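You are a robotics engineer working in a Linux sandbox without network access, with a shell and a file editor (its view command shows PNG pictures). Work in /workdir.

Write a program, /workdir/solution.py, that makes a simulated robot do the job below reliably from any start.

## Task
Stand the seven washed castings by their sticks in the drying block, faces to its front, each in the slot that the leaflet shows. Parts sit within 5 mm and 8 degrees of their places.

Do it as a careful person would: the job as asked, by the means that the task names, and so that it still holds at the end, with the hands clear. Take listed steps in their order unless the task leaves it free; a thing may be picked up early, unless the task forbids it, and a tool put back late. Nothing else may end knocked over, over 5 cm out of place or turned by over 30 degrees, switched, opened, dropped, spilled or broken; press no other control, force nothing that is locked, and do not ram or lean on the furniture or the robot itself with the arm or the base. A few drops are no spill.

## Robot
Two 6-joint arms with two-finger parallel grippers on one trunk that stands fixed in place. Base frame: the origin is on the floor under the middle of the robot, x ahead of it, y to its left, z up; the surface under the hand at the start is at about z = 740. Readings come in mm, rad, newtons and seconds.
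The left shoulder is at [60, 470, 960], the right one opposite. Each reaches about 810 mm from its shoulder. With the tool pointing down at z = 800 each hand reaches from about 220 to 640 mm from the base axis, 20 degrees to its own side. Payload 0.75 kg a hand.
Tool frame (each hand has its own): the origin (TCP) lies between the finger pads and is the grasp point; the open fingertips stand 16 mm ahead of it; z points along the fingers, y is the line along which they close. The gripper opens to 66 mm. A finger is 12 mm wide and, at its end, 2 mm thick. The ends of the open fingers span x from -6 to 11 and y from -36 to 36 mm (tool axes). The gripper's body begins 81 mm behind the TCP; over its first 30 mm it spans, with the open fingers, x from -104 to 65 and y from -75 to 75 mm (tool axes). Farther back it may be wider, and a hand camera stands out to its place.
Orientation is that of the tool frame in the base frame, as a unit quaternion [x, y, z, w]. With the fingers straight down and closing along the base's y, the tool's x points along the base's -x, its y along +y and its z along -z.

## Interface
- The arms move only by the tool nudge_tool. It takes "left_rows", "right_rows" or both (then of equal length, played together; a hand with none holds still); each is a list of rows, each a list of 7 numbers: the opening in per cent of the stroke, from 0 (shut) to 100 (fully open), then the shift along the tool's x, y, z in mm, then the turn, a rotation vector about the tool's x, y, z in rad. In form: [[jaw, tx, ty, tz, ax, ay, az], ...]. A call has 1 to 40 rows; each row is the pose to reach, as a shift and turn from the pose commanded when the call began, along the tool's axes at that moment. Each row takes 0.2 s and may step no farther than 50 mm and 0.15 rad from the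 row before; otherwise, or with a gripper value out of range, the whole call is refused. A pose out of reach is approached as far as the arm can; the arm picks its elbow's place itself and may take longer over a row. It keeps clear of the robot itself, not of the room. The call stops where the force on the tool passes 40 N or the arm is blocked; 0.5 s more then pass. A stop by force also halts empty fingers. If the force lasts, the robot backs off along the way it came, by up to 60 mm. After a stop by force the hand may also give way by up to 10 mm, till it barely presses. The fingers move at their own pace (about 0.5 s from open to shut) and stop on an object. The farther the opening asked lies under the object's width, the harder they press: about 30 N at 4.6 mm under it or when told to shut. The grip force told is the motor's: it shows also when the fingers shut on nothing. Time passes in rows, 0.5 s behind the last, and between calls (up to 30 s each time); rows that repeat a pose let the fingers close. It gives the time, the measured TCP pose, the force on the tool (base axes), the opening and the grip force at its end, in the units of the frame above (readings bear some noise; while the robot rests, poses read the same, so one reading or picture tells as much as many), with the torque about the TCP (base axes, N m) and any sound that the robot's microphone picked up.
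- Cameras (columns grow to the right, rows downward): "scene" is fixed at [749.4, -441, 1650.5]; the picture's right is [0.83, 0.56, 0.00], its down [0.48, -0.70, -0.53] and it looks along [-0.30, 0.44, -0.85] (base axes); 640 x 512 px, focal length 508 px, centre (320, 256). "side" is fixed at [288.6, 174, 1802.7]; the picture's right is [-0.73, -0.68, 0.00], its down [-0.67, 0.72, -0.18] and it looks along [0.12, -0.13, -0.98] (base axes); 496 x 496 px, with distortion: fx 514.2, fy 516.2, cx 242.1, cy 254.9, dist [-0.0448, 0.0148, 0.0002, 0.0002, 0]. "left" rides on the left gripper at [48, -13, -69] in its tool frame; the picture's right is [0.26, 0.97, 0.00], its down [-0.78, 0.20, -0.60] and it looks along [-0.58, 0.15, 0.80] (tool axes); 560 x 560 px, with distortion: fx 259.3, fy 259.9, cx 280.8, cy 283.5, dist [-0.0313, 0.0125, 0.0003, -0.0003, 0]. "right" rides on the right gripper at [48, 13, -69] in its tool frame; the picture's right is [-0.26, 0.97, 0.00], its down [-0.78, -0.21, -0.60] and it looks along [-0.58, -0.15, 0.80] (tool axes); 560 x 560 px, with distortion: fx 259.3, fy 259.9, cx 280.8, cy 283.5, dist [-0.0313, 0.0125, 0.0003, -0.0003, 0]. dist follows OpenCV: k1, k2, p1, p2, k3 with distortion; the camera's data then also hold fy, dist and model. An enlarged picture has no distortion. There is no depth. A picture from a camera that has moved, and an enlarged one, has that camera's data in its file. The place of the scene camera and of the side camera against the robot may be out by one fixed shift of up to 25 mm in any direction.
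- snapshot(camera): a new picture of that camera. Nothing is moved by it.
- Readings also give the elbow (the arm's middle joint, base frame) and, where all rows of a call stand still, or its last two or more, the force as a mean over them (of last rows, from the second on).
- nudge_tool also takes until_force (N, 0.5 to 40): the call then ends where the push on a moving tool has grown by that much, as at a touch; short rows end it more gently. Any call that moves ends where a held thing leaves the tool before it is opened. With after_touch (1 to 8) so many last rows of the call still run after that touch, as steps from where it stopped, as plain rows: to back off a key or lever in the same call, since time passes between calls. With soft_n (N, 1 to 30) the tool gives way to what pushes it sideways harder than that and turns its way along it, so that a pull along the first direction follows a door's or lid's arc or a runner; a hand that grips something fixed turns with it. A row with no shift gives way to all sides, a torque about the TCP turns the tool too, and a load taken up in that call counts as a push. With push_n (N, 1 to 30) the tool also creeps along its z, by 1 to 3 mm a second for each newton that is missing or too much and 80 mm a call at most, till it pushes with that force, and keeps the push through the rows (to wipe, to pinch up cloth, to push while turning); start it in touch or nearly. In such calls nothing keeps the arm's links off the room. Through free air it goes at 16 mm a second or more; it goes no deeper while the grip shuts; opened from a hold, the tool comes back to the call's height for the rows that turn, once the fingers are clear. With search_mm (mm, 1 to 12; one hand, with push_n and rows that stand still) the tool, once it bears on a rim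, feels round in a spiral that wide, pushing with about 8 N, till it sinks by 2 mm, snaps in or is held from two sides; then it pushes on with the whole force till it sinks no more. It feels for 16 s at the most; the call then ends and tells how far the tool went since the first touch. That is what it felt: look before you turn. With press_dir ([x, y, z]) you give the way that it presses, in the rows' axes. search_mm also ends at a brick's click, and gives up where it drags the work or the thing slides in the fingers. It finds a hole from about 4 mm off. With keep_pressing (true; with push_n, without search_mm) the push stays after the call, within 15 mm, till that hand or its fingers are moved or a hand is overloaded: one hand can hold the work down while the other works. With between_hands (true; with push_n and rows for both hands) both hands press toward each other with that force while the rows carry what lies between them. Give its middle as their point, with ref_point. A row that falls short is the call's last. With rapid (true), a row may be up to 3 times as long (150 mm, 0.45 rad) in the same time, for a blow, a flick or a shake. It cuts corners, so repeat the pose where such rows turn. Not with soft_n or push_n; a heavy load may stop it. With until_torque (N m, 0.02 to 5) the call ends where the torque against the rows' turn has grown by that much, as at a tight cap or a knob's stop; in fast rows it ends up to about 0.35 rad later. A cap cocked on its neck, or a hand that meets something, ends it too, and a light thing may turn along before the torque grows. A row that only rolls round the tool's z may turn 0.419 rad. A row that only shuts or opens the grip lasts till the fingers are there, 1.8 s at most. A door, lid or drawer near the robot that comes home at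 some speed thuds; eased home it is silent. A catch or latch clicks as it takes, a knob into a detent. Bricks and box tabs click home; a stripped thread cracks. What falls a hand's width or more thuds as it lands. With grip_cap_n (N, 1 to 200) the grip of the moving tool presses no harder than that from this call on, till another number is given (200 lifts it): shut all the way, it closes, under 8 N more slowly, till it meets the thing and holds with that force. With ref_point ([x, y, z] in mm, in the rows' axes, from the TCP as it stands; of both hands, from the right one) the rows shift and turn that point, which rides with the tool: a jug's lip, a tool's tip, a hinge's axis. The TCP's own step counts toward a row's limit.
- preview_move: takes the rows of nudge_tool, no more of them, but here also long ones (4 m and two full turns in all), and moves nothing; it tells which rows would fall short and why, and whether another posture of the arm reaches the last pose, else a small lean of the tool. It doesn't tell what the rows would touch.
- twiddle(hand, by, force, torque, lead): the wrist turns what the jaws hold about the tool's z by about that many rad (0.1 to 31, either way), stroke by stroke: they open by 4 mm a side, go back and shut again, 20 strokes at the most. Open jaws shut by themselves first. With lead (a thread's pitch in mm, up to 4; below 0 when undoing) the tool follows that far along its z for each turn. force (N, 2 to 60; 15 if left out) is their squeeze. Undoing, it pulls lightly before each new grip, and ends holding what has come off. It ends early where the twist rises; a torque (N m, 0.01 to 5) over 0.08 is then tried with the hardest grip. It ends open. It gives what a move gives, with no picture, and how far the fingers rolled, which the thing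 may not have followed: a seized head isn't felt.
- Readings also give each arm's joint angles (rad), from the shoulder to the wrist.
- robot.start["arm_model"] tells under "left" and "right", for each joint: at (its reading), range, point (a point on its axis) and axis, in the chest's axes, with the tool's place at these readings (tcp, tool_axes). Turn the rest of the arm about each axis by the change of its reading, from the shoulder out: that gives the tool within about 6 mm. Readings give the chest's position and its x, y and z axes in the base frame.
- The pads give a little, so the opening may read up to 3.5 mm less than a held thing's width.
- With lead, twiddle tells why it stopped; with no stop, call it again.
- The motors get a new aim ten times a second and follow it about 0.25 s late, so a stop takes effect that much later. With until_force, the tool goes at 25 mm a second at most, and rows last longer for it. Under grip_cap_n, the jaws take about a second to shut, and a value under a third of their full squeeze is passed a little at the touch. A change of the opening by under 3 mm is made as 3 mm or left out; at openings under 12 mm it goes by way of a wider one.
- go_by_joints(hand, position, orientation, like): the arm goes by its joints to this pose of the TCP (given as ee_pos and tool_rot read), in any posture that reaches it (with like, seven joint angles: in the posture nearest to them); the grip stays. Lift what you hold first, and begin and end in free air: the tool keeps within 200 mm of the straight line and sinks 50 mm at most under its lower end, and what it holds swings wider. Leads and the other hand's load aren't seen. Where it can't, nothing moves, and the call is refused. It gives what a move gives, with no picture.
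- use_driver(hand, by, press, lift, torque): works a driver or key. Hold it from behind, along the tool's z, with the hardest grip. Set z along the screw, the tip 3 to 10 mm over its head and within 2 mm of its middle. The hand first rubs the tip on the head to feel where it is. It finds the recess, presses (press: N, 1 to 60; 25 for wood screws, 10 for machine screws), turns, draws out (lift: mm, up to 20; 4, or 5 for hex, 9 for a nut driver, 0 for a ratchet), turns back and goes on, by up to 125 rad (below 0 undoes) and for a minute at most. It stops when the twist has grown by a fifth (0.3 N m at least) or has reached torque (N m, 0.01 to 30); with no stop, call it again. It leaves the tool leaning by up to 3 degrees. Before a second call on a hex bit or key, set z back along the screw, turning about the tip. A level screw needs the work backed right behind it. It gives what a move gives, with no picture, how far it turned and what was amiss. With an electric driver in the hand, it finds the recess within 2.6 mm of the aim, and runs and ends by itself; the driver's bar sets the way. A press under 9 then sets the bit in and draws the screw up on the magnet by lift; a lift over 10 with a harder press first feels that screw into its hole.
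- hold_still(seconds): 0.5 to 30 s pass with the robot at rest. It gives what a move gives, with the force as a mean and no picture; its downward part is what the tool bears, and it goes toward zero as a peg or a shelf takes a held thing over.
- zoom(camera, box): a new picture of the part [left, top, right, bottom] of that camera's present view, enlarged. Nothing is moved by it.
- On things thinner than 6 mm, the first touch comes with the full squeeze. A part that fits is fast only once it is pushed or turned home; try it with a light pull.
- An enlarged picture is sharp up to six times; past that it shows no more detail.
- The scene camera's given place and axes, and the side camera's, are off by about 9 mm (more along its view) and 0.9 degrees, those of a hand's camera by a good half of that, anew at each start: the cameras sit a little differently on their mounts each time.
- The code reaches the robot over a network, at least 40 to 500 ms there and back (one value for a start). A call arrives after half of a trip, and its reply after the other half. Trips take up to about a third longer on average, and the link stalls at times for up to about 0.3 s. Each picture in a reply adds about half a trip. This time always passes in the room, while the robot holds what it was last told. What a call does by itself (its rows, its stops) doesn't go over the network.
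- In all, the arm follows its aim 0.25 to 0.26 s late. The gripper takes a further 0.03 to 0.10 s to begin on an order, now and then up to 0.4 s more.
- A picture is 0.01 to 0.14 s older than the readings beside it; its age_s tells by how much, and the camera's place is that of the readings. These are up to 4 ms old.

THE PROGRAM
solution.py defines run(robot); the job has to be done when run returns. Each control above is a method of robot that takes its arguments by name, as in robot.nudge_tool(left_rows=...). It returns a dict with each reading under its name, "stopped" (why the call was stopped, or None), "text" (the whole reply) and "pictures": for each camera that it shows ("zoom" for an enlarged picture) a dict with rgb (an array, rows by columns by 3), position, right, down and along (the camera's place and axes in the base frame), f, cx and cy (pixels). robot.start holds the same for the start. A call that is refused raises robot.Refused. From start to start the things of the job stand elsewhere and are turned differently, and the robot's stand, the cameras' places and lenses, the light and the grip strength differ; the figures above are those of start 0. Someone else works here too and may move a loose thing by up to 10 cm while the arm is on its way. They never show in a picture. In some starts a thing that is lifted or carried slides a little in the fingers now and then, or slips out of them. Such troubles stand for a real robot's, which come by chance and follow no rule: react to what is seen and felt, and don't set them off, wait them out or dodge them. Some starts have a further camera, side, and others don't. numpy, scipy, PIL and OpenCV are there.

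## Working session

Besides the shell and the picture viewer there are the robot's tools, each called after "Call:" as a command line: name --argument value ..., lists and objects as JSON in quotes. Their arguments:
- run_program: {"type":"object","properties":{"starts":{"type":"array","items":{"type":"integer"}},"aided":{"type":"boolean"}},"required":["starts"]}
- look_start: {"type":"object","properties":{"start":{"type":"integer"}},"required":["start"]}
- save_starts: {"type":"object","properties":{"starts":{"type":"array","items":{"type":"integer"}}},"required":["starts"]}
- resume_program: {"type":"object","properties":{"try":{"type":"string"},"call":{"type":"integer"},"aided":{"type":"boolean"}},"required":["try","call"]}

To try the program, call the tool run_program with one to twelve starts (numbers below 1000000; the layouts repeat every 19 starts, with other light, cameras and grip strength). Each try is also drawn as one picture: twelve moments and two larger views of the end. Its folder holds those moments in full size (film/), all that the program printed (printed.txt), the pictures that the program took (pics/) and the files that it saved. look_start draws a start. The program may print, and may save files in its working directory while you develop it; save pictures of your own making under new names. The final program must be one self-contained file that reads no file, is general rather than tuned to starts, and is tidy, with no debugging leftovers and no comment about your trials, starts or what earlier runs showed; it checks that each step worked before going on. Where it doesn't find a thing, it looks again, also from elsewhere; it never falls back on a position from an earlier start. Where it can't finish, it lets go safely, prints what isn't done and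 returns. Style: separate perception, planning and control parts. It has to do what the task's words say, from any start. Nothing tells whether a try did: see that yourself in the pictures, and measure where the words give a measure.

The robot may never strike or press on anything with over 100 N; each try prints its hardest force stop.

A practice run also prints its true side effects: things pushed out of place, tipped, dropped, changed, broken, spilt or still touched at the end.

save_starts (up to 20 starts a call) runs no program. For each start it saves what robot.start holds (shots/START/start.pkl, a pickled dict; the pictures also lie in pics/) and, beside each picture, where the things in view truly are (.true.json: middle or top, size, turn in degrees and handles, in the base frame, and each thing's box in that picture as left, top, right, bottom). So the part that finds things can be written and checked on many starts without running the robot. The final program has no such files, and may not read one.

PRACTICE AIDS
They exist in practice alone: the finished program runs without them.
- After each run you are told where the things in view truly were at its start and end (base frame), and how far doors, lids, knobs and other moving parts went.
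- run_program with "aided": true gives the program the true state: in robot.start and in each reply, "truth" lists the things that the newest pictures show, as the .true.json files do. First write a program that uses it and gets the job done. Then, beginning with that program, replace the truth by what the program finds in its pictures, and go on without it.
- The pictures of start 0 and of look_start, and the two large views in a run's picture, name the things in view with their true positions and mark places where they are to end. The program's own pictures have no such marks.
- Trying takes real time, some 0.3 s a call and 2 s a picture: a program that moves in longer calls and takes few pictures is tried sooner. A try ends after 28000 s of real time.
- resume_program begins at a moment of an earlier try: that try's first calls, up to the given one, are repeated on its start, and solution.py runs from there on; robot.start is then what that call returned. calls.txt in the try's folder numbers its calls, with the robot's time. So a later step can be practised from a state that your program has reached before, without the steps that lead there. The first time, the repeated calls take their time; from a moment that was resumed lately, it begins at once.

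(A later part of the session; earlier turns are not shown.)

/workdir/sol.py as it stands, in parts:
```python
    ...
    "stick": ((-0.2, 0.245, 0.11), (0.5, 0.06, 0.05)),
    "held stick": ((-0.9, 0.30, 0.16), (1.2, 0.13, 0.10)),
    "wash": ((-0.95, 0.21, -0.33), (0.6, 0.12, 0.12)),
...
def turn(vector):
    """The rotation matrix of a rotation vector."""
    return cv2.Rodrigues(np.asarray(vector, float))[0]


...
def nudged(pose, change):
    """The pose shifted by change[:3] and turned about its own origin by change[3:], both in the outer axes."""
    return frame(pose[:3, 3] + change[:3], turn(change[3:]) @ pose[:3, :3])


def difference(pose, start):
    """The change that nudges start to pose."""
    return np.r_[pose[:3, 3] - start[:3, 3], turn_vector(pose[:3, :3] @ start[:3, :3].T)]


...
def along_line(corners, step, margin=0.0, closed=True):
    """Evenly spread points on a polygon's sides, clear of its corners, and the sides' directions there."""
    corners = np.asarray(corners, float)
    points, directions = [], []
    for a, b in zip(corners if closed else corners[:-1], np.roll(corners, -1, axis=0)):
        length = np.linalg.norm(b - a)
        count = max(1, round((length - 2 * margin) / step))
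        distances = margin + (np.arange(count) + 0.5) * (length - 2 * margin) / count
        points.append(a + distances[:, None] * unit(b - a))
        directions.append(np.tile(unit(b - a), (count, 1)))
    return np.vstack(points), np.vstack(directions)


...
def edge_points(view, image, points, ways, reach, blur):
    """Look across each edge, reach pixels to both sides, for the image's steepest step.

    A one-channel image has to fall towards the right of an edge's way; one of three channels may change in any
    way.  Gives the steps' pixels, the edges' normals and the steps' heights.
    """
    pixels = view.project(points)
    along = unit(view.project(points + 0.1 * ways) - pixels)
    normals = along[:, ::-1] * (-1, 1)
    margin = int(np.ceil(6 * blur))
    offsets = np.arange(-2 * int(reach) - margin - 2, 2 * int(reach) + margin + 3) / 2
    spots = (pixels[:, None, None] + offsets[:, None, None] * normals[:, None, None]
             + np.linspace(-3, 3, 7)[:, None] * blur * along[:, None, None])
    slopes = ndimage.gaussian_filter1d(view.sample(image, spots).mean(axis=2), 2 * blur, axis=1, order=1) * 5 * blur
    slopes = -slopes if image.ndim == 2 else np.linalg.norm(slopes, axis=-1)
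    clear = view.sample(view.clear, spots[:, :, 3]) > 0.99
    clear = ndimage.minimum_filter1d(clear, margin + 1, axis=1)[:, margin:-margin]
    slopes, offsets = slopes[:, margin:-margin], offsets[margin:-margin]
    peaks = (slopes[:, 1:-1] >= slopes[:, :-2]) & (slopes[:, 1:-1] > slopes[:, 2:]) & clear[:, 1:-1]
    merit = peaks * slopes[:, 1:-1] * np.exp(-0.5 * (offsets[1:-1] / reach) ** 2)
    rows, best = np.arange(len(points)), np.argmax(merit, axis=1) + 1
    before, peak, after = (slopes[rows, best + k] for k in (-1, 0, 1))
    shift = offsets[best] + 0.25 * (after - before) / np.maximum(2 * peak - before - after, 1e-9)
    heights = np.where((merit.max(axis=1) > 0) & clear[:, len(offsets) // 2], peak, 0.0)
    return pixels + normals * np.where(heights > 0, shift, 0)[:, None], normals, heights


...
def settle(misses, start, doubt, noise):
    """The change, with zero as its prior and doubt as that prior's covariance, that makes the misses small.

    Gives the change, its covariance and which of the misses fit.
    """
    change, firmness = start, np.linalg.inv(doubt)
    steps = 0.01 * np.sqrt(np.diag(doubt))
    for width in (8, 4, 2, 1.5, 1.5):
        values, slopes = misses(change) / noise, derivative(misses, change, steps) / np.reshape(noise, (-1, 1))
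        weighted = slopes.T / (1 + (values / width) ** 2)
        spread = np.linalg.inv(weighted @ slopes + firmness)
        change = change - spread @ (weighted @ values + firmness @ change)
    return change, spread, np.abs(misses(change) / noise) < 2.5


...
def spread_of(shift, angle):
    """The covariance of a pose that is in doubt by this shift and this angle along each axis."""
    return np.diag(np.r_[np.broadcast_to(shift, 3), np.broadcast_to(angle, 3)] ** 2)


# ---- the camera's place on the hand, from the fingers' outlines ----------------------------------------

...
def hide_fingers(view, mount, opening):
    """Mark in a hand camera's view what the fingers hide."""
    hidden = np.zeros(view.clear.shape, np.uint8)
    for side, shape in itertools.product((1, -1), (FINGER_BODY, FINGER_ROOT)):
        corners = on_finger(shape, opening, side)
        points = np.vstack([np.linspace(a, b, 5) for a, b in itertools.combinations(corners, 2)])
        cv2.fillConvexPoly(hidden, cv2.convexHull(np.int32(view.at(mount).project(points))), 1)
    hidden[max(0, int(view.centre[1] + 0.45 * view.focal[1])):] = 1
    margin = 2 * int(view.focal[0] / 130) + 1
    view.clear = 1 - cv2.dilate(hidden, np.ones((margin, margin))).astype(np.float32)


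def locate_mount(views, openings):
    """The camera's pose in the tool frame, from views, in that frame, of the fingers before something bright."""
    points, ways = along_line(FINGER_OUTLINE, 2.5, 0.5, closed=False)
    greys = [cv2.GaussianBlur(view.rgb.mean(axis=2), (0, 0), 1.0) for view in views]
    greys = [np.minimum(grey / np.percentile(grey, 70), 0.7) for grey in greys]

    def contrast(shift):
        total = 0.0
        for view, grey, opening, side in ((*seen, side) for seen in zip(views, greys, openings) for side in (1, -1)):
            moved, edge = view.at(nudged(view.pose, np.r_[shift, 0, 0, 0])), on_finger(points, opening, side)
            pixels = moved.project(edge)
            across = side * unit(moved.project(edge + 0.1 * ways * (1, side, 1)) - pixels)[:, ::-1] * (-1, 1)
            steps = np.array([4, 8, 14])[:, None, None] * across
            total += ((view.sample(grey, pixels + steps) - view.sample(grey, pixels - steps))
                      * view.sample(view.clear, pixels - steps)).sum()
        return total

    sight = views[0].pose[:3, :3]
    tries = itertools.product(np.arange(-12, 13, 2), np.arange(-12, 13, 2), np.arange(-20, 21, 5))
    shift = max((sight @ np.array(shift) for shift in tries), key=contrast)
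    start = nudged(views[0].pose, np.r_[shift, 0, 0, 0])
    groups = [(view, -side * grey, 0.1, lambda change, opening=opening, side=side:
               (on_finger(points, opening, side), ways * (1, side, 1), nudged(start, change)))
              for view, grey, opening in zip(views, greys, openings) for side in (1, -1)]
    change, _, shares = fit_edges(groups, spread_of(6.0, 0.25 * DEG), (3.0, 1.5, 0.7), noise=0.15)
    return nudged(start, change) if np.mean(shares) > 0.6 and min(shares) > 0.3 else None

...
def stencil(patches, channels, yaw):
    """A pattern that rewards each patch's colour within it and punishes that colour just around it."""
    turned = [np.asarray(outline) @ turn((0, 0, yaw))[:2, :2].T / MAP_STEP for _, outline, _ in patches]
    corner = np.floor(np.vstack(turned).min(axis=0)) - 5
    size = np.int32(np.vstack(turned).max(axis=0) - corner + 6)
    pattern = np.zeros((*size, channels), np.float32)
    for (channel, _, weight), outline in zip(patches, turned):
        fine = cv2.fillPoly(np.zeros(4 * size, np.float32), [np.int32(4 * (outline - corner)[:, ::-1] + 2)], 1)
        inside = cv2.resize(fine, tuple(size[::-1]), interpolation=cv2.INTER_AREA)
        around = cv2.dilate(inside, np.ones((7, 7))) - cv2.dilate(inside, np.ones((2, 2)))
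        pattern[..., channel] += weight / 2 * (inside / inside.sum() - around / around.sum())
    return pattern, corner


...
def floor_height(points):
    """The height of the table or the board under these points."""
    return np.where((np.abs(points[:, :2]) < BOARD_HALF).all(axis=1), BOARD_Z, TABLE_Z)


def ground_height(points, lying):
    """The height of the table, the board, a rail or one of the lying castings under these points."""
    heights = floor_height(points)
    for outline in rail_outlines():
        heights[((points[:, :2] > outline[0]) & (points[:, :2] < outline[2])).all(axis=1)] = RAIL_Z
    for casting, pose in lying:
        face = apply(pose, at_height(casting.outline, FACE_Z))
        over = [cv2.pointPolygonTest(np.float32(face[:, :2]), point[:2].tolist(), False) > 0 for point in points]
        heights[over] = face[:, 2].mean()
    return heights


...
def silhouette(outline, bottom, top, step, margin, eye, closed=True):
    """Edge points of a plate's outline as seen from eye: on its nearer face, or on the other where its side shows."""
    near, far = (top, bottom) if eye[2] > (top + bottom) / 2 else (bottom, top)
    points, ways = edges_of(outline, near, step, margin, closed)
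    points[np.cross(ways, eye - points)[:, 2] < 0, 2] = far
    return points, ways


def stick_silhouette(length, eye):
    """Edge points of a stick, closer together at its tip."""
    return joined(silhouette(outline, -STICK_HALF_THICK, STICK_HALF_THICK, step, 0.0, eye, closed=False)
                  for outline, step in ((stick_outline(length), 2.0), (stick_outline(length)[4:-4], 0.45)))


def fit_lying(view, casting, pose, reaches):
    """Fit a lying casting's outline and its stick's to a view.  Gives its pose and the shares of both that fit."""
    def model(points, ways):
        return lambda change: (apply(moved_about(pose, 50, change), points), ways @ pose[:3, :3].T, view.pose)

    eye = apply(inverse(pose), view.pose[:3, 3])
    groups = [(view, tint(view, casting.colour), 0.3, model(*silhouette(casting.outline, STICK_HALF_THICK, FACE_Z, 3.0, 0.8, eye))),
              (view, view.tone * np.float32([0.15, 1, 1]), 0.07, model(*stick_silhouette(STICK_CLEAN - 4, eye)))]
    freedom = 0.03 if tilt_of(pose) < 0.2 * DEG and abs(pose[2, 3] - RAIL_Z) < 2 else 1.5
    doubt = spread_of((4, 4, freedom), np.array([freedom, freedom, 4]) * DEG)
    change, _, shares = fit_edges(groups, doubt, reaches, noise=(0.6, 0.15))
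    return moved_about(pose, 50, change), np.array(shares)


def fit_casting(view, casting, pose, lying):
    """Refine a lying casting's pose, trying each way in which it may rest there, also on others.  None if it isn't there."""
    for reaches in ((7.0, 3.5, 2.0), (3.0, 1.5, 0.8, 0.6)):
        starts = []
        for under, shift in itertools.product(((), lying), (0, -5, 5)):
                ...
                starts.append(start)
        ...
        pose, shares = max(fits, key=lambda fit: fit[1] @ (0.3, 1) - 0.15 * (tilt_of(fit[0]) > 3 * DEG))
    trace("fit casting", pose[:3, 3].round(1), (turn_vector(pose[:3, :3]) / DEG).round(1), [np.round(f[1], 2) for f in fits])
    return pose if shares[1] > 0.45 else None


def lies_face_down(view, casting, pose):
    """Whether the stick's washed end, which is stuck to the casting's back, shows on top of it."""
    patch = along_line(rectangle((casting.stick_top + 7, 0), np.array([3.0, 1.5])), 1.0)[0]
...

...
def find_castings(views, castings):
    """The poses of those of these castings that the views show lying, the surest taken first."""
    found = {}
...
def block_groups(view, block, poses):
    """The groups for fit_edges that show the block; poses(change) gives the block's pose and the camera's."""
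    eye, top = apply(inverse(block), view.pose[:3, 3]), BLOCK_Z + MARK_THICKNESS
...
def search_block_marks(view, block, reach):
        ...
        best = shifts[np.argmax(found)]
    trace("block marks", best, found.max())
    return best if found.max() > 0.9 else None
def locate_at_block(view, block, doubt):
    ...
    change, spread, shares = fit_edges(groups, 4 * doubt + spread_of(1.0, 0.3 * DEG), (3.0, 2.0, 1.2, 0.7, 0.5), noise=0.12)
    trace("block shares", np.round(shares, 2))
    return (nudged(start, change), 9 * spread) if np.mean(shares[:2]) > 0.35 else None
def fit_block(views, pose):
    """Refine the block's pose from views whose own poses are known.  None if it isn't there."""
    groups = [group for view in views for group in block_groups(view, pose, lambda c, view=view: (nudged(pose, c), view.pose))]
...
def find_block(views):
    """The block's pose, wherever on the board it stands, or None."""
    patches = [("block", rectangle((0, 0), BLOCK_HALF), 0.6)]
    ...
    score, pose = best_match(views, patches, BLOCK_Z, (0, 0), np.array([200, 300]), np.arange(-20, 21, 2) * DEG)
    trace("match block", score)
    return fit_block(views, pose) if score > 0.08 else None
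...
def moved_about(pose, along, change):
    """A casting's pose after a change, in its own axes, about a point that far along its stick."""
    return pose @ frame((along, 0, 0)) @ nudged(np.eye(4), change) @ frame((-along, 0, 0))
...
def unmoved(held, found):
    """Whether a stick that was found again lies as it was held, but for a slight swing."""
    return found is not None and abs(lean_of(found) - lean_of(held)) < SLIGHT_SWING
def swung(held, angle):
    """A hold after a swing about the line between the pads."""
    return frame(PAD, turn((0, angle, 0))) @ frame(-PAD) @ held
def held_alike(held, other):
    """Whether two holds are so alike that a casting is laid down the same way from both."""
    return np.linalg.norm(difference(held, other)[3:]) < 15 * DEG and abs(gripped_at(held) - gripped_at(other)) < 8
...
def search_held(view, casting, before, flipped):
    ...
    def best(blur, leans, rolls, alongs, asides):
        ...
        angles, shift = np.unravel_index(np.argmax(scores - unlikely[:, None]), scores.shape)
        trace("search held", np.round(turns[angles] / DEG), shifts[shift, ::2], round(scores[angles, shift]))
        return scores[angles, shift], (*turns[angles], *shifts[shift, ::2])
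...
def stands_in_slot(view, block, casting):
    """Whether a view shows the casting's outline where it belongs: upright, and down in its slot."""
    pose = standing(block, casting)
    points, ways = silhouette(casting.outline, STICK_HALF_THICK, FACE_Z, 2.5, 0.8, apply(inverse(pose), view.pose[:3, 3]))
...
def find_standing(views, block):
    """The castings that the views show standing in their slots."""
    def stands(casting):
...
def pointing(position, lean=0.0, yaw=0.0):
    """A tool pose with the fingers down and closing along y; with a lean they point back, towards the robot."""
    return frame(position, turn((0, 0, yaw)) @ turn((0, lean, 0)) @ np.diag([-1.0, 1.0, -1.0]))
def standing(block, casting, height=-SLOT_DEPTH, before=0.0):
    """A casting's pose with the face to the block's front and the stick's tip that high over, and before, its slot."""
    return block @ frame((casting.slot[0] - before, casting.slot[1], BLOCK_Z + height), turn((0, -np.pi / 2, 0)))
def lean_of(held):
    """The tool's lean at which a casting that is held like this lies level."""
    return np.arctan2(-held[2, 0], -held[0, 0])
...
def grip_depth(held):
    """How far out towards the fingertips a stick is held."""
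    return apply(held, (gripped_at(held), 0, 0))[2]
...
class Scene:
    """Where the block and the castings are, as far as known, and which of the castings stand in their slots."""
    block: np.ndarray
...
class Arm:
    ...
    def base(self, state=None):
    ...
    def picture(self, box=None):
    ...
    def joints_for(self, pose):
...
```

```bash
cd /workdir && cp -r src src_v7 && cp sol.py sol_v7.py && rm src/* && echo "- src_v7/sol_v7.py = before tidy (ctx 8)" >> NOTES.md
cat > src/00_head.py <<'EOF'
"""Stand seven washed castings, by their sticks, in the drying block.

The file's parts: what the things look like, geometry, perception, planning, control, and last the job itself.
Lengths are in mm and angles in rad.  Poses are 4x4 matrices.  The world frame is the work board's, which each arm
finds with its own camera: the origin lies on the floor under the board's middle, x points away from the robot,
y to the left and z up.
"""
import copy
import functools
import itertools
from dataclasses import dataclass, replace

import cv2
import numpy as np
from scipy import ndimage
from scipy.linalg import block_diag
from scipy.optimize import least_squares, linprog, minimize
from scipy.spatial import ConvexHull
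from scipy.spatial.transform import Rotation

DEG = np.pi / 180
trace = lambda *words: None


EOF
cat > src/10_things.py <<'EOF'
# ======================================================================================================
# The things
# ======================================================================================================

# The board, with its ruled mat and its rails.
TABLE_Z, BOARD_Z, RAIL_Z = 740.0, 751.0, 760.0
BOARD_HALF = np.array([115.0, 450.0])
GRID_ORIGIN, GRID_PITCH, BOLD_EVERY = np.array([15.0, 0.0]), 10.0, 5
RAIL_WIDTH = 8.0
# Each pair of rails: x of the near and of the far one, y of their right and left ends.
RAILS = ((-30.0, 52.0, 240.0, 420.0), (-100.0, -13.0, -120.0, 160.0), (-30.0, 52.0, -430.0, -250.0))

# The block.  Each slot has a dark frame around it, and a dot in its casting's colour to its left.
BLOCK_Z = 791.0
BLOCK_HALF = np.array([40.0, 180.0])
SLOT_FRAME_HALF = np.array([5.6, 9.5])
DOT_OFFSET, DOT_RADIUS = 20.0, 6.93
SLOT_DEPTH, MARK_THICKNESS = 25.0, 0.2

# A stick is bare up to STICK_CLEAN from its tip, and stained by the wash beyond.  FACE_Z is its casting's face.
STICK_HALF_WIDTH, STICK_HALF_THICK = 4.95, 1.0
STICK_CLEAN, STICK_LENGTH = 64.0, 112.0
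FACE_Z = 6.5


@dataclass(frozen=True)
class Casting:
    """A casting on its stick.  Its frame: origin at the stick's tip, x up the stick, z out of the face."""
    name: str
    colour: str
    outline: tuple
    stick_top: float
    slot: tuple
    step: int


def mirrored(points):
    return tuple((x, -y) for x, y in reversed(points))


def symmetric(half):
    return half + mirrored(half)


WALL = ((91.5, -24.4), (129.0, -24.4), (129.0, -19.5), (102.0, 23.0), (102.0, 31.6), (91.5, 31.6))
STONE_PORTAL = symmetric(((120.3, 22.0), (114.3, 22.0), (114.3, 46.3), (52.5, 46.3), (52.5, 32.3), (57.0, 33.5),
                          (70.0, 37.3), (80.0, 38.3), (88.0, 37.0), (94.0, 33.0), (99.0, 26.0), (102.5, 16.0),
                          (104.0, 5.0)))
BRICK_PORTAL = symmetric(((115.0, 51.7), (48.5, 51.7), (48.5, 28.5), (60.0, 32.5), (72.0, 34.3), (82.0, 32.5),
                          (89.0, 27.0), (94.0, 18.0), (97.4, 5.0)))
BRIDGE = symmetric(((115.0, 63.2), (50.0, 63.2), (50.0, 36.2), (85.5, 36.2), (91.5, 26.0), (95.5, 15.0), (97.3, 5.0)))

# The leaflet: step 2 fills the back row, step 3 the front row.  Slots are given in the block's frame: x to its
# back, y to the left as seen from its front.
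CASTINGS = (
    Casting("left-hand stone wall", "stone", WALL, 91.5, (22.0, 135.0), 2),
    Casting("right-hand stone wall", "stone", mirrored(WALL), 91.5, (22.0, 45.0), 2),
    Casting("left-hand brick wall", "brick", WALL, 91.5, (22.0, -45.0), 2),
    Casting("right-hand brick wall", "brick", mirrored(WALL), 91.5, (22.0, -135.0), 2),
    Casting("stone portal", "stone", STONE_PORTAL, 100.0, (-22.0, 125.0), 3),
    Casting("brick portal", "brick", BRICK_PORTAL, 97.5, (-22.0, 12.0), 3),
    Casting("bridge face", "sand", BRIDGE, 97.5, (-22.0, -118.0), 3),
)

# Brightness, red-green and yellow-blue tone against the mat (see tones), and how far each may stray.
COLOURS = {
    "stick": ((-0.2, 0.245, 0.11), (0.5, 0.06, 0.05)),
    "held stick": ((-0.9, 0.30, 0.16), (1.2, 0.13, 0.10)),
    "wash": ((-0.95, 0.21, -0.33), (0.6, 0.12, 0.12)),
    "stone": ((-0.65, 0.10, -0.11), (0.6, 0.06, 0.07)),
    "brick": ((-0.55, 0.69, 0.21), (0.7, 0.22, 0.14)),
    "sand": ((-0.3, 0.18, 0.27), (0.5, 0.08, 0.10)),
    "block": ((-0.6, 0.26, 0.165), (0.6, 0.08, 0.06)),
    "frame": ((-1.5, 0.06, 0.0), (1.0, 0.14, 0.11)),
    "stone dot": ((-0.3, 0.03, -0.05), (0.8, 0.11, 0.11)),
    "brick dot": ((-0.5, 0.62, 0.16), (0.8, 0.2, 0.15)),
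    "sand dot": ((-0.2, 0.16, 0.25), (0.7, 0.08, 0.08)),
}

# A finger in the tool frame, y counted from its pad outwards: the outline that the hand's camera sees of its end,
# and points around the rest of it.
FINGER_OUTLINE = np.array([[12.2, 9.0, -4.0], [9.2, 2.4, 10.7], [7.5, 1.1, 16.2], [-2.9, 1.0, 16.1], [-9.7, 2.8, -4.0]])
FINGER_BODY = np.vstack([FINGER_OUTLINE, [[7.5, 3.0, 16.2], [19.0, 26.0, -42.0], [19.0, 1.0, -42.0],
                                          [-25.0, 5.0, -50.0], [-25.0, 30.0, -50.0]]])
FINGER_ROOT = np.array([[x, y, z] for x, z in ((20.0, -36.0), (0.0, -40.0), (22.0, -50.0)) for y in (6.0, 45.0)])
# The fingers' widest opening, how much they fall short of a smaller one, and the point between their pads.
FULL_OPENING, JAW_LAG = 66.0, 0.55
PAD = np.array([2.0, 0.0, 9.0])

# The hand as convex pieces, each with the room that it needs.  A piece is a list of cross-sections
# (z, least x, greatest x, least y, greatest y) in the tool frame; a finger's y counts from its pad outwards.
FINGER_PIECES = ((0.5, ((16.2, -3, 7.5, 0, 3), (-4, -10, 12.2, 0, 10))),
                 (3.0, ((-4, -10, 12.2, 0, 10), (-45, -25, 20, 0, 32), (-81, -25, 22, 0, 45))))
HAND_PIECES = ((8.0, ((-81, -30, 35, -75, 75), (-111, -30, 35, -75, 75))),
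               (7.0, ((-58, 36, 65, -32, 32), (-111, 30, 65, -32, 32))),
               (9.0, ((-80, -66, -60, -22, 22), (-96, -104, -25, -22, 22), (-117, -112, -25, -22, 22),
                      (-145, -70, -25, -22, 22))),
               (10.0, ((-111, -38, 38, -38, 38), (-235, -38, 38, -38, 38))))
# The plate that the robot stands on: its front and its top, in the base frame.
STAND_X, STAND_Z = 190.0, 833.0


EOF
cat > src/20_geometry.py <<'EOF'
# ======================================================================================================
# Geometry
# ======================================================================================================

# ---- poses ----

def frame(position=(0, 0, 0), rotation=None):
    pose = np.eye(4)
    pose[:3, 3] = position
    if rotation is not None:
        pose[:3, :3] = rotation
    return pose


def turn(vector):
    """The rotation matrix of a rotation vector."""
    return cv2.Rodrigues(np.asarray(vector, float))[0]


def turn_vector(rotation):
    return Rotation.from_matrix(rotation).as_rotvec()


def flat(x, y, yaw, z=0.0):
    return frame((x, y, z), turn((0, 0, yaw)))


def yaw_of(pose):
    return np.arctan2(pose[1, 0], pose[0, 0])


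def tilt_of(pose):
    return np.arccos(np.clip(pose[2, 2], -1, 1))


def inverse(pose):
    return frame(-pose[:3, 3] @ pose[:3, :3], pose[:3, :3].T)


def apply(pose, points):
    return np.asarray(points, float) @ pose[:3, :3].T + pose[:3, 3]


def nudged(pose, change):
    """The pose shifted by change[:3] and turned about its own origin by change[3:], both in the outer axes."""
    return frame(pose[:3, 3] + change[:3], turn(change[3:]) @ pose[:3, :3])


def difference(pose, start):
    """The change that nudges start to pose."""
    return np.r_[pose[:3, 3] - start[:3, 3], turn_vector(pose[:3, :3] @ start[:3, :3].T)]


def shifted(pose, shift):
    return frame(pose[:3, 3] + shift, pose[:3, :3])


def raised(pose, height):
    return shifted(pose, (0, 0, height))


def pointing(position, lean=0.0):
    """A tool pose with the fingers down and closing along y; with a lean they point back, towards the robot."""
    return frame(position, turn((0, lean, 0)) @ np.diag([-1.0, 1.0, -1.0]))


def unit(vectors):
    return vectors / np.maximum(np.linalg.norm(vectors, axis=-1, keepdims=True), 1e-12)


# ---- outlines, all counter-clockwise ----

def at_height(points, z):
    points = np.asarray(points, float)
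    return np.concatenate([points, np.broadcast_to(z, points.shape[:-1])[..., None]], axis=-1)


def rectangle(centre, half):
    return np.asarray(centre) + np.array([[-1, -1], [1, -1], [1, 1], [-1, 1]]) * half


def circle(centre, radius, start=0.0, end=2 * np.pi, count=17):
    angles = np.linspace(start, end, count)
    return np.asarray(centre) + radius * np.c_[np.cos(angles), np.sin(angles)]


def along_line(corners, step, margin=0.0, closed=True):
    """Evenly spread points on a polygon's sides, clear of its corners, and the sides' directions there."""
    corners = np.asarray(corners, float)
    points, directions = [], []
    for a, b in zip(corners if closed else corners[:-1], np.roll(corners, -1, axis=0)):
        length = np.linalg.norm(b - a)
        count = max(1, round((length - 2 * margin) / step))
        distances = margin + (np.arange(count) + 0.5) * (length - 2 * margin) / count
        points.append(a + distances[:, None] * unit(b - a))
        directions.append(np.tile(unit(b - a), (count, 1)))
    return np.vstack(points), np.vstack(directions)


def edges_of(outline, z, step, margin=0.0, closed=True):
    """Points on an outline at this height, and its directions there."""
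    points, ways = along_line(outline, step, margin, closed)
    return at_height(points, z), at_height(ways, 0.0)


def rail_outlines():
    return [rectangle((x, (y0 + y1) / 2), np.array([RAIL_WIDTH, y1 - y0]) / 2)
            for near, far, y0, y1 in RAILS for x in (near, far)]


def stick_outline(length):
    """The stick from its round tip up to this length."""
    tip = circle((STICK_HALF_WIDTH, 0), STICK_HALF_WIDTH, np.pi / 2, 3 * np.pi / 2, 17)
    return np.vstack([(length, STICK_HALF_WIDTH), tip, (length, -STICK_HALF_WIDTH)])


def dot_of(casting):
    return np.add(casting.slot, (0, DOT_OFFSET))


def on_finger(points, opening, side):
    return (points + (0, opening / 2, 0)) * (1, side, 1)


@functools.lru_cache(None)
def casting_points(casting):
    """Points on a casting's outline, at its back and its face; and points on its stick."""
    stick = rectangle((STICK_LENGTH / 2, 0), (STICK_LENGTH / 2, STICK_HALF_WIDTH))
    return (np.vstack([edges_of(casting.outline, z, 5.0)[0] for z in (STICK_HALF_THICK, FACE_Z)]),
            edges_of(stick, 0.0, 4.0)[0])


@functools.lru_cache(None)
def fixed_points():
    """Points on the rails and the board's rim; and points on the block, in its own frame."""
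    board = [edges_of(rectangle((0, 0), BOARD_HALF), BOARD_Z - 1, 8.0)[0]]
    board += [edges_of(outline, RAIL_Z, 4.0)[0] for outline in rail_outlines()]
    block = [edges_of(rectangle((0, 0), BLOCK_HALF - inset), BLOCK_Z - depth, 7.0)[0]
             for inset, depth in ((0, 0), (0, 13), (0, 26), (13, 0), (26, 0), (39, 0))]
    return np.vstack(board), np.vstack(block)


# ---- a casting that lies or stands ----

def moved_about(pose, along, change):
    """A casting's pose after a change, in its own axes, about a point that far along its stick."""
    return pose @ frame((along, 0, 0)) @ nudged(np.eye(4), change) @ frame((-along, 0, 0))


def floor_height(points):
    """The height of the table or the board under these points."""
    return np.where((np.abs(points[:, :2]) < BOARD_HALF).all(axis=1), BOARD_Z, TABLE_Z)


def ground_height(points, lying):
    """The height of the table, the board, a rail or one of the lying castings under these points."""
    heights = floor_height(points)
    for outline in rail_outlines():
        heights[((points[:, :2] > outline[0]) & (points[:, :2] < outline[2])).all(axis=1)] = RAIL_Z
    for casting, pose in lying:
        face = apply(pose, at_height(casting.outline, FACE_Z))
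        over = [cv2.pointPolygonTest(np.float32(face[:, :2]), point[:2].tolist(), False) > 0 for point in points]
        heights[over] = face[:, 2].mean()
    return heights


def resting(casting, pose, shift=0.0, lying=()):
    """The pose of a casting that lies face up here, tilted as it would rest that much farther along its stick."""
    level = flat(*pose[:2, 3], yaw_of(pose))
    under = np.vstack([edges_of(casting.outline, STICK_HALF_THICK, 3.0)[0],
                       edges_of(stick_outline(STICK_LENGTH), -STICK_HALF_THICK, 3.0)[0]])
    moments = cv2.moments(np.float32(casting.outline))
    balance = 0.88 * moments["m10"] / moments["m00"] + 0.12 * STICK_LENGTH / 2
    ground = ground_height(apply(level, under + (shift, 0, 0)), lying)
    height, pitch, roll = linprog([1, balance, 0], -np.c_[np.ones(len(under)), under[:, :2]], under[:, 2] - ground,
                                  bounds=(None, None)).x
    return level @ frame((0, 0, height), turn((np.arctan(roll), -np.arctan(pitch), 0)))


def standing(block, casting, height=-SLOT_DEPTH, before=0.0):
    """A casting's pose with the face to the block's front and the stick's tip that high over, and before, its slot."""
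    return block @ frame((casting.slot[0] - before, casting.slot[1], BLOCK_Z + height), turn((0, -np.pi / 2, 0)))


@dataclass
class Scene:
    """Where the block and the castings are, as far as known, and which of the castings stand in their slots."""
    block: np.ndarray
    poses: dict
    done: frozenset = frozenset()

    def with_pose(self, casting, pose):
        return Scene(self.block, {**self.poses, casting: pose}, self.done - {casting})

    def with_standing(self, casting):
        return Scene(self.block, {**self.poses, casting: standing(self.block, casting)}, self.done | {casting})

    def without(self, casting):
        return Scene(self.block, {c: pose for c, pose in self.poses.items() if c != casting}, self.done - {casting})

    def lying(self):
        return [(casting, pose) for casting, pose in self.poses.items() if casting not in self.done]

    @functools.cached_property
    def obstacles(self):
        board, block = fixed_points()
        return np.vstack([board, apply(self.block, block),
                          *(apply(pose, np.vstack(casting_points(casting))) for casting, pose in self.poses.items())])


# ---- a casting in the fingers; "held" is its pose in the tool frame ----

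def hold(lean, roll, along, aside):
    """The hold that is swung and rolled so, with the pads that far along and beside the stick."""
    return frame(PAD) @ inverse(pointing((along, 0, aside), lean)) @ frame(rotation=turn((roll, 0, 0)))


def lean_of(held):
    """The tool's lean at which a casting that is held like this lies level."""
    return np.arctan2(-held[2, 0], -held[0, 0])


def gripped_at(held):
    """How far from its tip the pads hold a stick."""
    return apply(inverse(held), PAD)[0]


def grip_depth(held):
    """How far out towards the fingertips a stick is held."""
    return apply(held, (gripped_at(held), 0, 0))[2]


def between_pads(held):
    """A hold once the closing pads have centred the stick and turned it square."""
    along = gripped_at(held)
    point = apply(held, (along, 0, 0)) * (1, 0, 1)
    return frame(point, pointing((0, 0, 0), lean_of(held))[:3, :3].T) @ frame((-along, 0, 0))


def swung(held, angle):
    """A hold after a swing about the line between the pads."""
    return frame(PAD, turn((0, angle, 0))) @ frame(-PAD) @ held


def held_alike(held, other):
    """Whether two holds are so alike that a casting is laid down the same way from both."""
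    return np.linalg.norm(difference(held, other)[3:]) < 15 * DEG and abs(gripped_at(held) - gripped_at(other)) < 8


EOF
cat > src/30_view.py <<'EOF'
# ======================================================================================================
# Perception
# ======================================================================================================

# ---- pictures and their colours ----

def picture_pose(picture):
    """The camera's pose as the robot tells it (x right, y down, z along the view)."""
    u, _, vt = np.linalg.svd(np.column_stack([picture["right"], picture["down"], picture["along"]]))
    return frame(picture["position"], u @ vt)


class View:
    """A picture with its lens, the camera's pose, and a mask of what the fingers leave clear."""

    def __init__(self, picture, pose):
        self.rgb = np.asarray(picture["rgb"], np.float32)
        self.tone = None
        self.focal = np.array([picture["f"], picture.get("fy", picture["f"])])
        self.centre = np.array([picture["cx"], picture["cy"]]) - 0.5
        self.dist = np.array(picture.get("dist", np.zeros(5)), float)
        self.pose = pose
        self.clear = np.ones(self.rgb.shape[:2], np.float32)

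    def at(self, pose):
        """The same picture with another pose of the camera."""
        other = copy.copy(self)
        other.pose = pose
        return other

    def eye_in(self, pose):
        """Where the camera is in the frame of a thing at this pose."""
        return apply(inverse(pose), self.pose[:3, 3])

    def project(self, points):
        local = (points - self.pose[:3, 3]) @ self.pose[:3, :3]
        depth = np.maximum(local[..., 2], 1e-3)
        x, y = local[..., 0] / depth, local[..., 1] / depth
        k1, k2, p1, p2, _ = self.dist
        r2 = np.minimum(x * x + y * y, 4.0)
        gain = 1 + k1 * r2 + k2 * r2 * r2
        bent = np.stack([x * gain + 2 * p1 * x * y + p2 * (r2 + 2 * x * x),
                         y * gain + 2 * p2 * x * y + p1 * (r2 + 2 * y * y)], axis=-1)
        return np.clip(bent * self.focal + self.centre, -9e3, 9e3)

    def rays(self, pixels):
        """The directions of pixels in the camera's own axes."""
        bent = ((pixels - self.centre) / self.focal).reshape(-1, 1, 2)
        return at_height(cv2.undistortPoints(bent, np.eye(3), self.dist).reshape(-1, 2), 1.0)

    @staticmethod
    def sample(image, pixels):
        """An image's values at these pixels; zero outside it."""
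        shape = pixels.shape[:-1]
        count = int(np.prod(shape))
        packed = np.zeros((-(-max(count, 1) // 1024) * 1024, 2), np.float32)
        packed[:count] = pixels.reshape(-1, 2)
        values = cv2.remap(image, packed.reshape(-1, 1024, 2), None, cv2.INTER_LINEAR)
        return values.reshape(len(packed), -1)[:count].reshape(shape + image.shape[2:])

    def values_at(self, image, points):
        """An image's values where these points show."""
        return self.sample(image, self.project(points))

    def sees(self, points):
        return self.values_at(self.clear, points) > 0.99


def without_things(view, things):
    """A view in which things, each given by points of its hull, count as unseen."""
    view = copy.copy(view)
    view.clear = view.clear.copy()
    for points in things:
        cv2.fillConvexPoly(view.clear, cv2.convexHull(np.int32(view.project(points))), 0)
    return view


def on_plane(camera, rays, z):
    """Where rays, given in the camera's axes, meet the level plane at height z."""
    directions = rays @ camera[:3, :3].T
    return camera[:3, 3] + directions * ((z - camera[2, 3]) / np.minimum(directions[:, 2], -1e-3))[:, None]


def tones(rgb, white):
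    """Brightness, red-green and yellow-blue tone of each pixel, as logarithms against the mat's grey."""
    red, green, blue = np.moveaxis(np.log((rgb + 6) / (white + 6)), -1, 0)
    return np.stack([(red + green + blue) / 3, red - green, green - blue], axis=-1).astype(np.float32)


def mat_colour(view):
    """The mat is the coolest of the bright things in a picture of the board."""
    pixels = cv2.GaussianBlur(view.rgb, (0, 0), 2)[view.clear > 0.99]
    level = pixels.mean(axis=1)
    pixels = pixels[level > 0.7 * np.percentile(level, 90)]
    warmth = np.log(pixels[:, 0] / np.maximum(pixels[:, 2], 1))
    return np.median(pixels[warmth < np.percentile(warmth, 3) + 0.04], axis=0)


def set_tones(view, cast):
    """Give a view its tones.  cast is the mat's colour in this camera, whose exposure changes with each picture."""
    smooth = cv2.GaussianBlur(view.rgb, (0, 0), 1.0)
    tone = tones(smooth, cast)
    levels = tone[..., 0][(np.hypot(tone[..., 1], tone[..., 2]) < 0.05) & (view.clear > 0.99)]
    if len(levels) < 3000:
        levels = tone[..., 0][view.clear > 0.99] + 0.15
    view.tone = tones(smooth, cast * np.exp(np.percentile(levels, 70)))


def likeness(view, colour):
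    """How well each pixel has this colour, from 0 to 1."""
    middle, stray = np.float32(COLOURS[colour])
    return 1 / (1 + (((view.tone - middle) / stray) ** 2).sum(axis=-1) ** 2)


def tint(view, colour):
    """How far each pixel's tone has gone from grey (0) towards this colour (1), whatever its brightness."""
    tone = np.float32(COLOURS[colour][0][1:])
    return view.tone[..., 1:] @ tone / (tone @ tone)


EOF
cat > src/32_edges.py <<'EOF'
# ---- fitting a model's edges to a picture ----

def joined(edges):
    """Several pairs of (points, ways) as one."""
    return tuple(np.vstack(column) for column in zip(*edges))


def silhouette(outline, bottom, top, step, margin, eye, closed=True):
    """Edge points of a plate's outline as seen from eye: on its nearer face, or on the other where its side shows."""
    near, far = (top, bottom) if eye[2] > (top + bottom) / 2 else (bottom, top)
    points, ways = edges_of(outline, near, step, margin, closed)
    points[np.cross(ways, eye - points)[:, 2] < 0, 2] = far
    return points, ways


def casting_silhouette(casting, step, margin, eye):
    return silhouette(casting.outline, STICK_HALF_THICK, FACE_Z, step, margin, eye)


def shaft_silhouette(outline, step, eye):
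    return silhouette(outline, -STICK_HALF_THICK, STICK_HALF_THICK, step, 0.0, eye, closed=False)


def stick_silhouette(length, eye):
    """Edge points of a stick, closer together at its tip."""
    outline = stick_outline(length)
    return joined([shaft_silhouette(outline, 2.0, eye), shaft_silhouette(outline[4:-4], 0.45, eye)])


def edge_points(view, image, points, ways, reach, blur):
    """Look across each edge, reach pixels to both sides, for the image's steepest step.

    A one-channel image has to fall towards the right of an edge's way; one of three channels may change in any
    way.  Gives the steps' pixels, the edges' normals and the steps' heights.
    """
    pixels = view.project(points)
    along = unit(view.project(points + 0.1 * ways) - pixels)
    normals = along[:, ::-1] * (-1, 1)
    margin = int(np.ceil(6 * blur))
    offsets = np.arange(-2 * int(reach) - margin - 2, 2 * int(reach) + margin + 3) / 2
    spots = (pixels[:, None, None] + offsets[:, None, None] * normals[:, None, None]
             + np.linspace(-3, 3, 7)[:, None] * blur * along[:, None, None])
    slopes = ndimage.gaussian_filter1d(view.sample(image, spots).mean(axis=2), 2 * blur, axis=1, order=1) * 5 * blur
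    slopes = -slopes if image.ndim == 2 else np.linalg.norm(slopes, axis=-1)
    clear = view.sample(view.clear, spots[:, :, 3]) > 0.99
    clear = ndimage.minimum_filter1d(clear, margin + 1, axis=1)[:, margin:-margin]
    slopes, offsets = slopes[:, margin:-margin], offsets[margin:-margin]
    peaks = (slopes[:, 1:-1] >= slopes[:, :-2]) & (slopes[:, 1:-1] > slopes[:, 2:]) & clear[:, 1:-1]
    merit = peaks * slopes[:, 1:-1] * np.exp(-0.5 * (offsets[1:-1] / reach) ** 2)
    rows, best = np.arange(len(points)), np.argmax(merit, axis=1) + 1
    before, peak, after = (slopes[rows, best + k] for k in (-1, 0, 1))
    shift = offsets[best] + 0.25 * (after - before) / np.maximum(2 * peak - before - after, 1e-9)
    heights = np.where((merit.max(axis=1) > 0) & clear[:, len(offsets) // 2], peak, 0.0)
    return pixels + normals * np.where(heights > 0, shift, 0)[:, None], normals, heights


def derivative(function, at, steps):
    value = function(at)
    return np.column_stack([(function(at + step) - value) / step.sum() for step in np.diag(steps)])


def spread_of(shift, angle):
    """The covariance of a pose that is in doubt by this shift and this angle along each axis."""
    return np.diag(np.r_[np.broadcast_to(shift, 3), np.broadcast_to(angle, 3)] ** 2)


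def settle(misses, start, doubt, noise):
    """The change, with zero as its prior and doubt as that prior's covariance, that makes the misses small.

    Gives the change, its covariance and which of the misses fit.
    """
    change, firmness = start, np.linalg.inv(doubt)
    steps = 0.01 * np.sqrt(np.diag(doubt))
    for width in (8, 4, 2, 1.5, 1.5):
        values, slopes = misses(change) / noise, derivative(misses, change, steps) / np.reshape(noise, (-1, 1))
        weighted = slopes.T / (1 + (values / width) ** 2)
        spread = np.linalg.inv(weighted @ slopes + firmness)
        change = change - spread @ (weighted @ values + firmness @ change)
    return change, spread, np.abs(misses(change) / noise) < 2.5


def fit_edges(groups, doubt, reaches, noise):
    """Fit a model to pictures, looking for its edges within each of the reaches in turn.

    Each group is (view, image, least step, model); model(change) gives its edge points, their ways and the view's
    pose.  reaches and noise are in mm.  Gives the change, its covariance and the share of each group that fits.
    """
    change = np.zeros(len(doubt))
    for reach in reaches:
        found = []
        for view, image, least, model in groups:
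            points, ways, pose = model(change)
            scale = view.focal[0] / np.median(np.linalg.norm(points - pose[:3, 3], axis=1))
            pixels, normals, heights = edge_points(view.at(pose), image, points, ways, max(2.0, reach * scale),
                                                   float(np.clip(0.1 * reach * scale, 1.0, 3.0)))
            found.append((heights > least, pixels, normals, scale, view.at(pose).sees(points).sum()))

        def misses(change):
            values = []
            for (view, _, _, model), (used, pixels, normals, scale, _) in zip(groups, found):
                points, _, pose = model(change)
                values.append(((view.at(pose).project(points) - pixels) * normals).sum(axis=1)[used] / scale)
            return np.concatenate(values)

        counts = [used.sum() for used, *_ in found]
        noises = np.repeat(np.maximum(np.broadcast_to(noise, len(groups)), reach / 6), counts)
        change, spread, fits = settle(misses, change, doubt, noises)
    parts = np.split(fits, np.cumsum(counts)[:-1])
    return change, spread, [part.sum() / max(seen, 0.3 * len(used)) for part, (used, *_, seen) in zip(parts, found)]


def casting_model(view, pose, along, points, ways):
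    """A model for fit_edges: edges of a casting that may move about a point that far along its stick."""
    def edges(change):
        moved = moved_about(pose, along, change)
        return apply(moved, points), ways @ moved[:3, :3].T, view.pose
    return edges


# ---- the camera's place on the hand, from the fingers' outlines ----

def hide_fingers(view, mount, opening):
    """Mark in a hand camera's view what the fingers hide."""
    hidden = np.zeros(view.clear.shape, np.uint8)
    for side, shape in itertools.product((1, -1), (FINGER_BODY, FINGER_ROOT)):
        corners = on_finger(shape, opening, side)
        points = np.vstack([np.linspace(a, b, 5) for a, b in itertools.combinations(corners, 2)])
        cv2.fillConvexPoly(hidden, cv2.convexHull(np.int32(view.at(mount).project(points))), 1)
    hidden[max(0, int(view.centre[1] + 0.45 * view.focal[1])):] = 1
    margin = 2 * int(view.focal[0] / 130) + 1
    view.clear = 1 - cv2.dilate(hidden, np.ones((margin, margin))).astype(np.float32)


def locate_mount(views, openings):
    """The camera's pose in the tool frame, from views, in that frame, of the fingers before something bright."""
    points, ways = along_line(FINGER_OUTLINE, 2.5, 0.5, closed=False)
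    greys = [cv2.GaussianBlur(view.rgb.mean(axis=2), (0, 0), 1.0) for view in views]
    greys = [np.minimum(grey / np.percentile(grey, 70), 0.7) for grey in greys]
    fingers = [(view, grey, side, on_finger(points, opening, side), ways * (1, side, 1))
               for view, grey, opening in zip(views, greys, openings) for side in (1, -1)]

    def contrast(shift):
        total = 0.0
        for view, grey, side, edge, way in fingers:
            moved = view.at(shifted(view.pose, shift))
            pixels = moved.project(edge)
            across = side * unit(moved.project(edge + 0.1 * way) - pixels)[:, ::-1] * (-1, 1)
            steps = np.array([4, 8, 14])[:, None, None] * across
            total += ((view.sample(grey, pixels + steps) - view.sample(grey, pixels - steps))
                      * view.sample(view.clear, pixels - steps)).sum()
        return total

    told = views[0].pose
    tries = itertools.product(np.arange(-12, 13, 2), np.arange(-12, 13, 2), np.arange(-20, 21, 5))
    start = shifted(told, max((told[:3, :3] @ np.array(shift) for shift in tries), key=contrast))
    groups = [(view, -side * grey, 0.1, lambda change, edge=edge, way=way: (edge, way, nudged(start, change)))
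              for view, grey, side, edge, way in fingers]
    change, _, shares = fit_edges(groups, spread_of(6.0, 0.25 * DEG), (3.0, 1.5, 0.7), noise=0.15)
    return nudged(start, change) if np.mean(shares) > 0.6 and min(shares) > 0.3 else None


EOF
cat > src/34_board.py <<'EOF'
# ---- the camera's pose, from the grid on the board ----

def mat_mask(view):
    tone = cv2.GaussianBlur(view.tone, (0, 0), 1.1)
    return (np.hypot(tone[..., 1], tone[..., 2]) < 0.085) & (tone[..., 0] > -0.9) & (view.clear > 0.99)


def grid_points(view, mask):
    """Points on thin bright lines: their rays, the normals of the planes through those lines, their strengths."""
    sigma = float(np.clip(0.7 * view.focal[0] / (view.pose[2, 3] - BOARD_Z), 1.1, 3.0))
    grey = np.log(view.rgb.mean(axis=2) + 8)
    gx, gy, xx, xy, yy = (ndimage.gaussian_filter(grey, sigma, order=order)
                          for order in ((0, 1), (1, 0), (0, 2), (1, 1), (2, 0)))
    spread = np.hypot((xx - yy) / 2, xy)
    across, lengthwise = spread - (xx + yy) / 2, spread + (xx + yy) / 2
    angle = 0.5 * np.arctan2(*(ndimage.gaussian_filter(part, 1.5 * sigma) for part in (-2 * xy, yy - xx)))
    normal = np.stack([np.cos(angle), np.sin(angle)], axis=-1)
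    offset = (gx * normal[..., 0] + gy * normal[..., 1]) / np.maximum(across, 1e-9)
    keep = (ndimage.binary_erosion(mask, iterations=int(2 * sigma) + 1) & (np.abs(offset) < 0.55)
            & (across * sigma ** 2 > 0.004) & (np.abs(lengthwise) < 0.5 * across))
    normal = normal[keep]
    pixels, ways = np.argwhere(keep)[:, ::-1] + offset[keep][:, None] * normal, normal[:, ::-1] * (-1, 1)
    around = np.array([0, -3, 3])[:, None, None, None] * normal + np.arange(-4, 5, 2)[:, None, None] * ways
    middle, *sides = np.median(view.sample(ndimage.gaussian_filter(grey, 0.7 * sigma), pixels + sigma * around), axis=1)
    strength = middle - np.maximum(*sides)
    if (strength > 0.01).sum() < 200:
        return None
    rays = view.rays(pixels)
    planes = unit(np.cross(rays, view.rays(pixels + ways)))
    spots = on_plane(view.pose, rays, BOARD_Z)
    strength *= np.linalg.norm(spots - view.pose[:3, 3], axis=1) < 1.8 * (view.pose[2, 3] - BOARD_Z)
    strength *= np.abs(spots[:, 0]) < BOARD_HALF[0] - 14
    best = np.argsort(-strength)[:min(6000, (strength > max(0.01, 0.2 * np.percentile(strength, 90))).sum())]
    return (rays[best], planes[best], strength[best]) if len(best) >= 200 else None


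def fit_grid(camera, doubt, rays, planes):
    """Fit the grid to points on its lines; None if it doesn't fit.

    Gives the camera's pose up to whole squares, that pose's covariance, and for each point its axis, the number of
    its line and whether it is on that line.
    """
    index = np.arange(len(rays))
    normals, sights = planes @ camera[:3, :3].T, unit(rays) @ camera[:3, :3].T
    runs = np.argmin(np.abs(normals[:, :2]), axis=1)
    axis = 1 - runs

    def slants(angles):
        rotation = turn(angles).T
        return (normals @ rotation)[index, runs] / np.sqrt(1 - (sights @ rotation)[index, runs] ** 2)

    def squares(change):
        spots = on_plane(nudged(camera, change), rays, BOARD_Z)[index, axis]
        return (spots - GRID_ORIGIN[axis]) / GRID_PITCH

    def phases(free, chosen):
        waves = chosen * np.exp(2j * np.pi * squares(np.r_[0, 0, free]))
        return np.array([waves[axis == 0].sum(), waves[axis == 1].sum()]) / chosen.sum()

    def discord(free, chosen):
        return free @ np.linalg.solve(doubt[2:, 2:], free) / 2 - 40 * np.abs(phases(free, chosen)).sum()

    def misses(change):
        return ((squares(change) + 0.5) % 1 - 0.5) * GRID_PITCH

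    angles = settle(slants, np.zeros(3), doubt[3:, 3:] / 15, 0.03)[0]
    straight = np.abs(slants(angles)) < 0.2
    if straight.sum() < 150:
        return None
    spots = on_plane(camera, rays, BOARD_Z)
    distance = np.linalg.norm(spots - np.median(spots[straight], axis=0), axis=1)
    inner = straight & (distance <= np.percentile(distance[straight], 40))
    heights = np.arange(-0.2, 0.2, 0.004) * (camera[2, 3] - BOARD_Z)
    free = min((np.r_[height, angles] for height in heights), key=lambda free: discord(free, inner))
    for chosen in (inner, straight):
        simplex = np.vstack([free, free + np.diag([1.5, *np.full(3, 0.4 * DEG)])])
        free = minimize(discord, free, args=(chosen,), method="Nelder-Mead",
                        options=dict(initial_simplex=simplex, xatol=0.1, fatol=0.01)).x
    change = np.r_[-np.angle(phases(free, straight)) / (2 * np.pi) * GRID_PITCH, free]
    good = straight & (np.abs(misses(change)) < 1.2)
    if good.mean() < 0.45 or min(good[axis == 0].sum(), good[axis == 1].sum()) < 60:
        return None
    fit = least_squares(lambda change: misses(change)[good], change, loss="cauchy", f_scale=0.5,
                        x_scale=[1] * 3 + [0.01] * 3)
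    spread = np.linalg.pinv(fit.jac.T @ fit.jac) * 0.35 ** 2 * good.sum() / 40
    return nudged(camera, fit.x), spread, axis, np.round(squares(fit.x)).astype(int), good


def board_landmarks():
    """Pairs of points, one on the mat and one just off it, along the board's rim and the rails."""
    points, ways = along_line(rectangle((0, 0), BOARD_HALF), 8)
    outward = ways[:, ::-1] * (1, -1)
    on_mat, off_mat = [at_height(points - 4 * outward, BOARD_Z)], [at_height(points + 7 * outward, BOARD_Z)]
    for outline in rail_outlines():
        points, ways = along_line(outline, 4)
        outward = ways[:, ::-1] * (1, -1)
        on_mat.append(at_height(points + 9 * outward, RAIL_Z))
        off_mat.append(at_height(points - 4 * outward, RAIL_Z))
    return np.vstack(on_mat), np.vstack(off_mat)


def locate_on_board(view, doubt):
    """The camera's pose from the mat's grid, and its covariance; or None.  doubt is that of the view's own pose.

    The bold lines, the board's rim and the rails tell which square is which.
    """
    mask = mat_mask(view)
    lines = grid_points(view, mask)
    fit = lines and fit_grid(view.pose, doubt + spread_of(1.0, 0.3 * DEG), *lines[:2])
    if fit is None:
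        return None
    strength, (camera, spread, axis, line, good) = lines[2], fit
    stray = 4 + 1.5 * np.sqrt(np.diag(doubt)[:2].max())
    bold = np.zeros((2, BOLD_EVERY))
    for a, k in itertools.product(range(2), range(BOLD_EVERY)):
        chosen = good & (axis == a) & ((line + k) % BOLD_EVERY == 0)
        if chosen.sum() > 15:
            bold[a, k] = np.log(np.median(strength[chosen]) / np.median(strength[good & (axis == a)]))
    on_mat, off_mat = board_landmarks()
    mat = mask.astype(np.float32)
    other = view.clear * (1 - mat)

    def stepped(steps):
        return shifted(camera, GRID_PITCH * np.r_[steps, 0])

    def score(steps):
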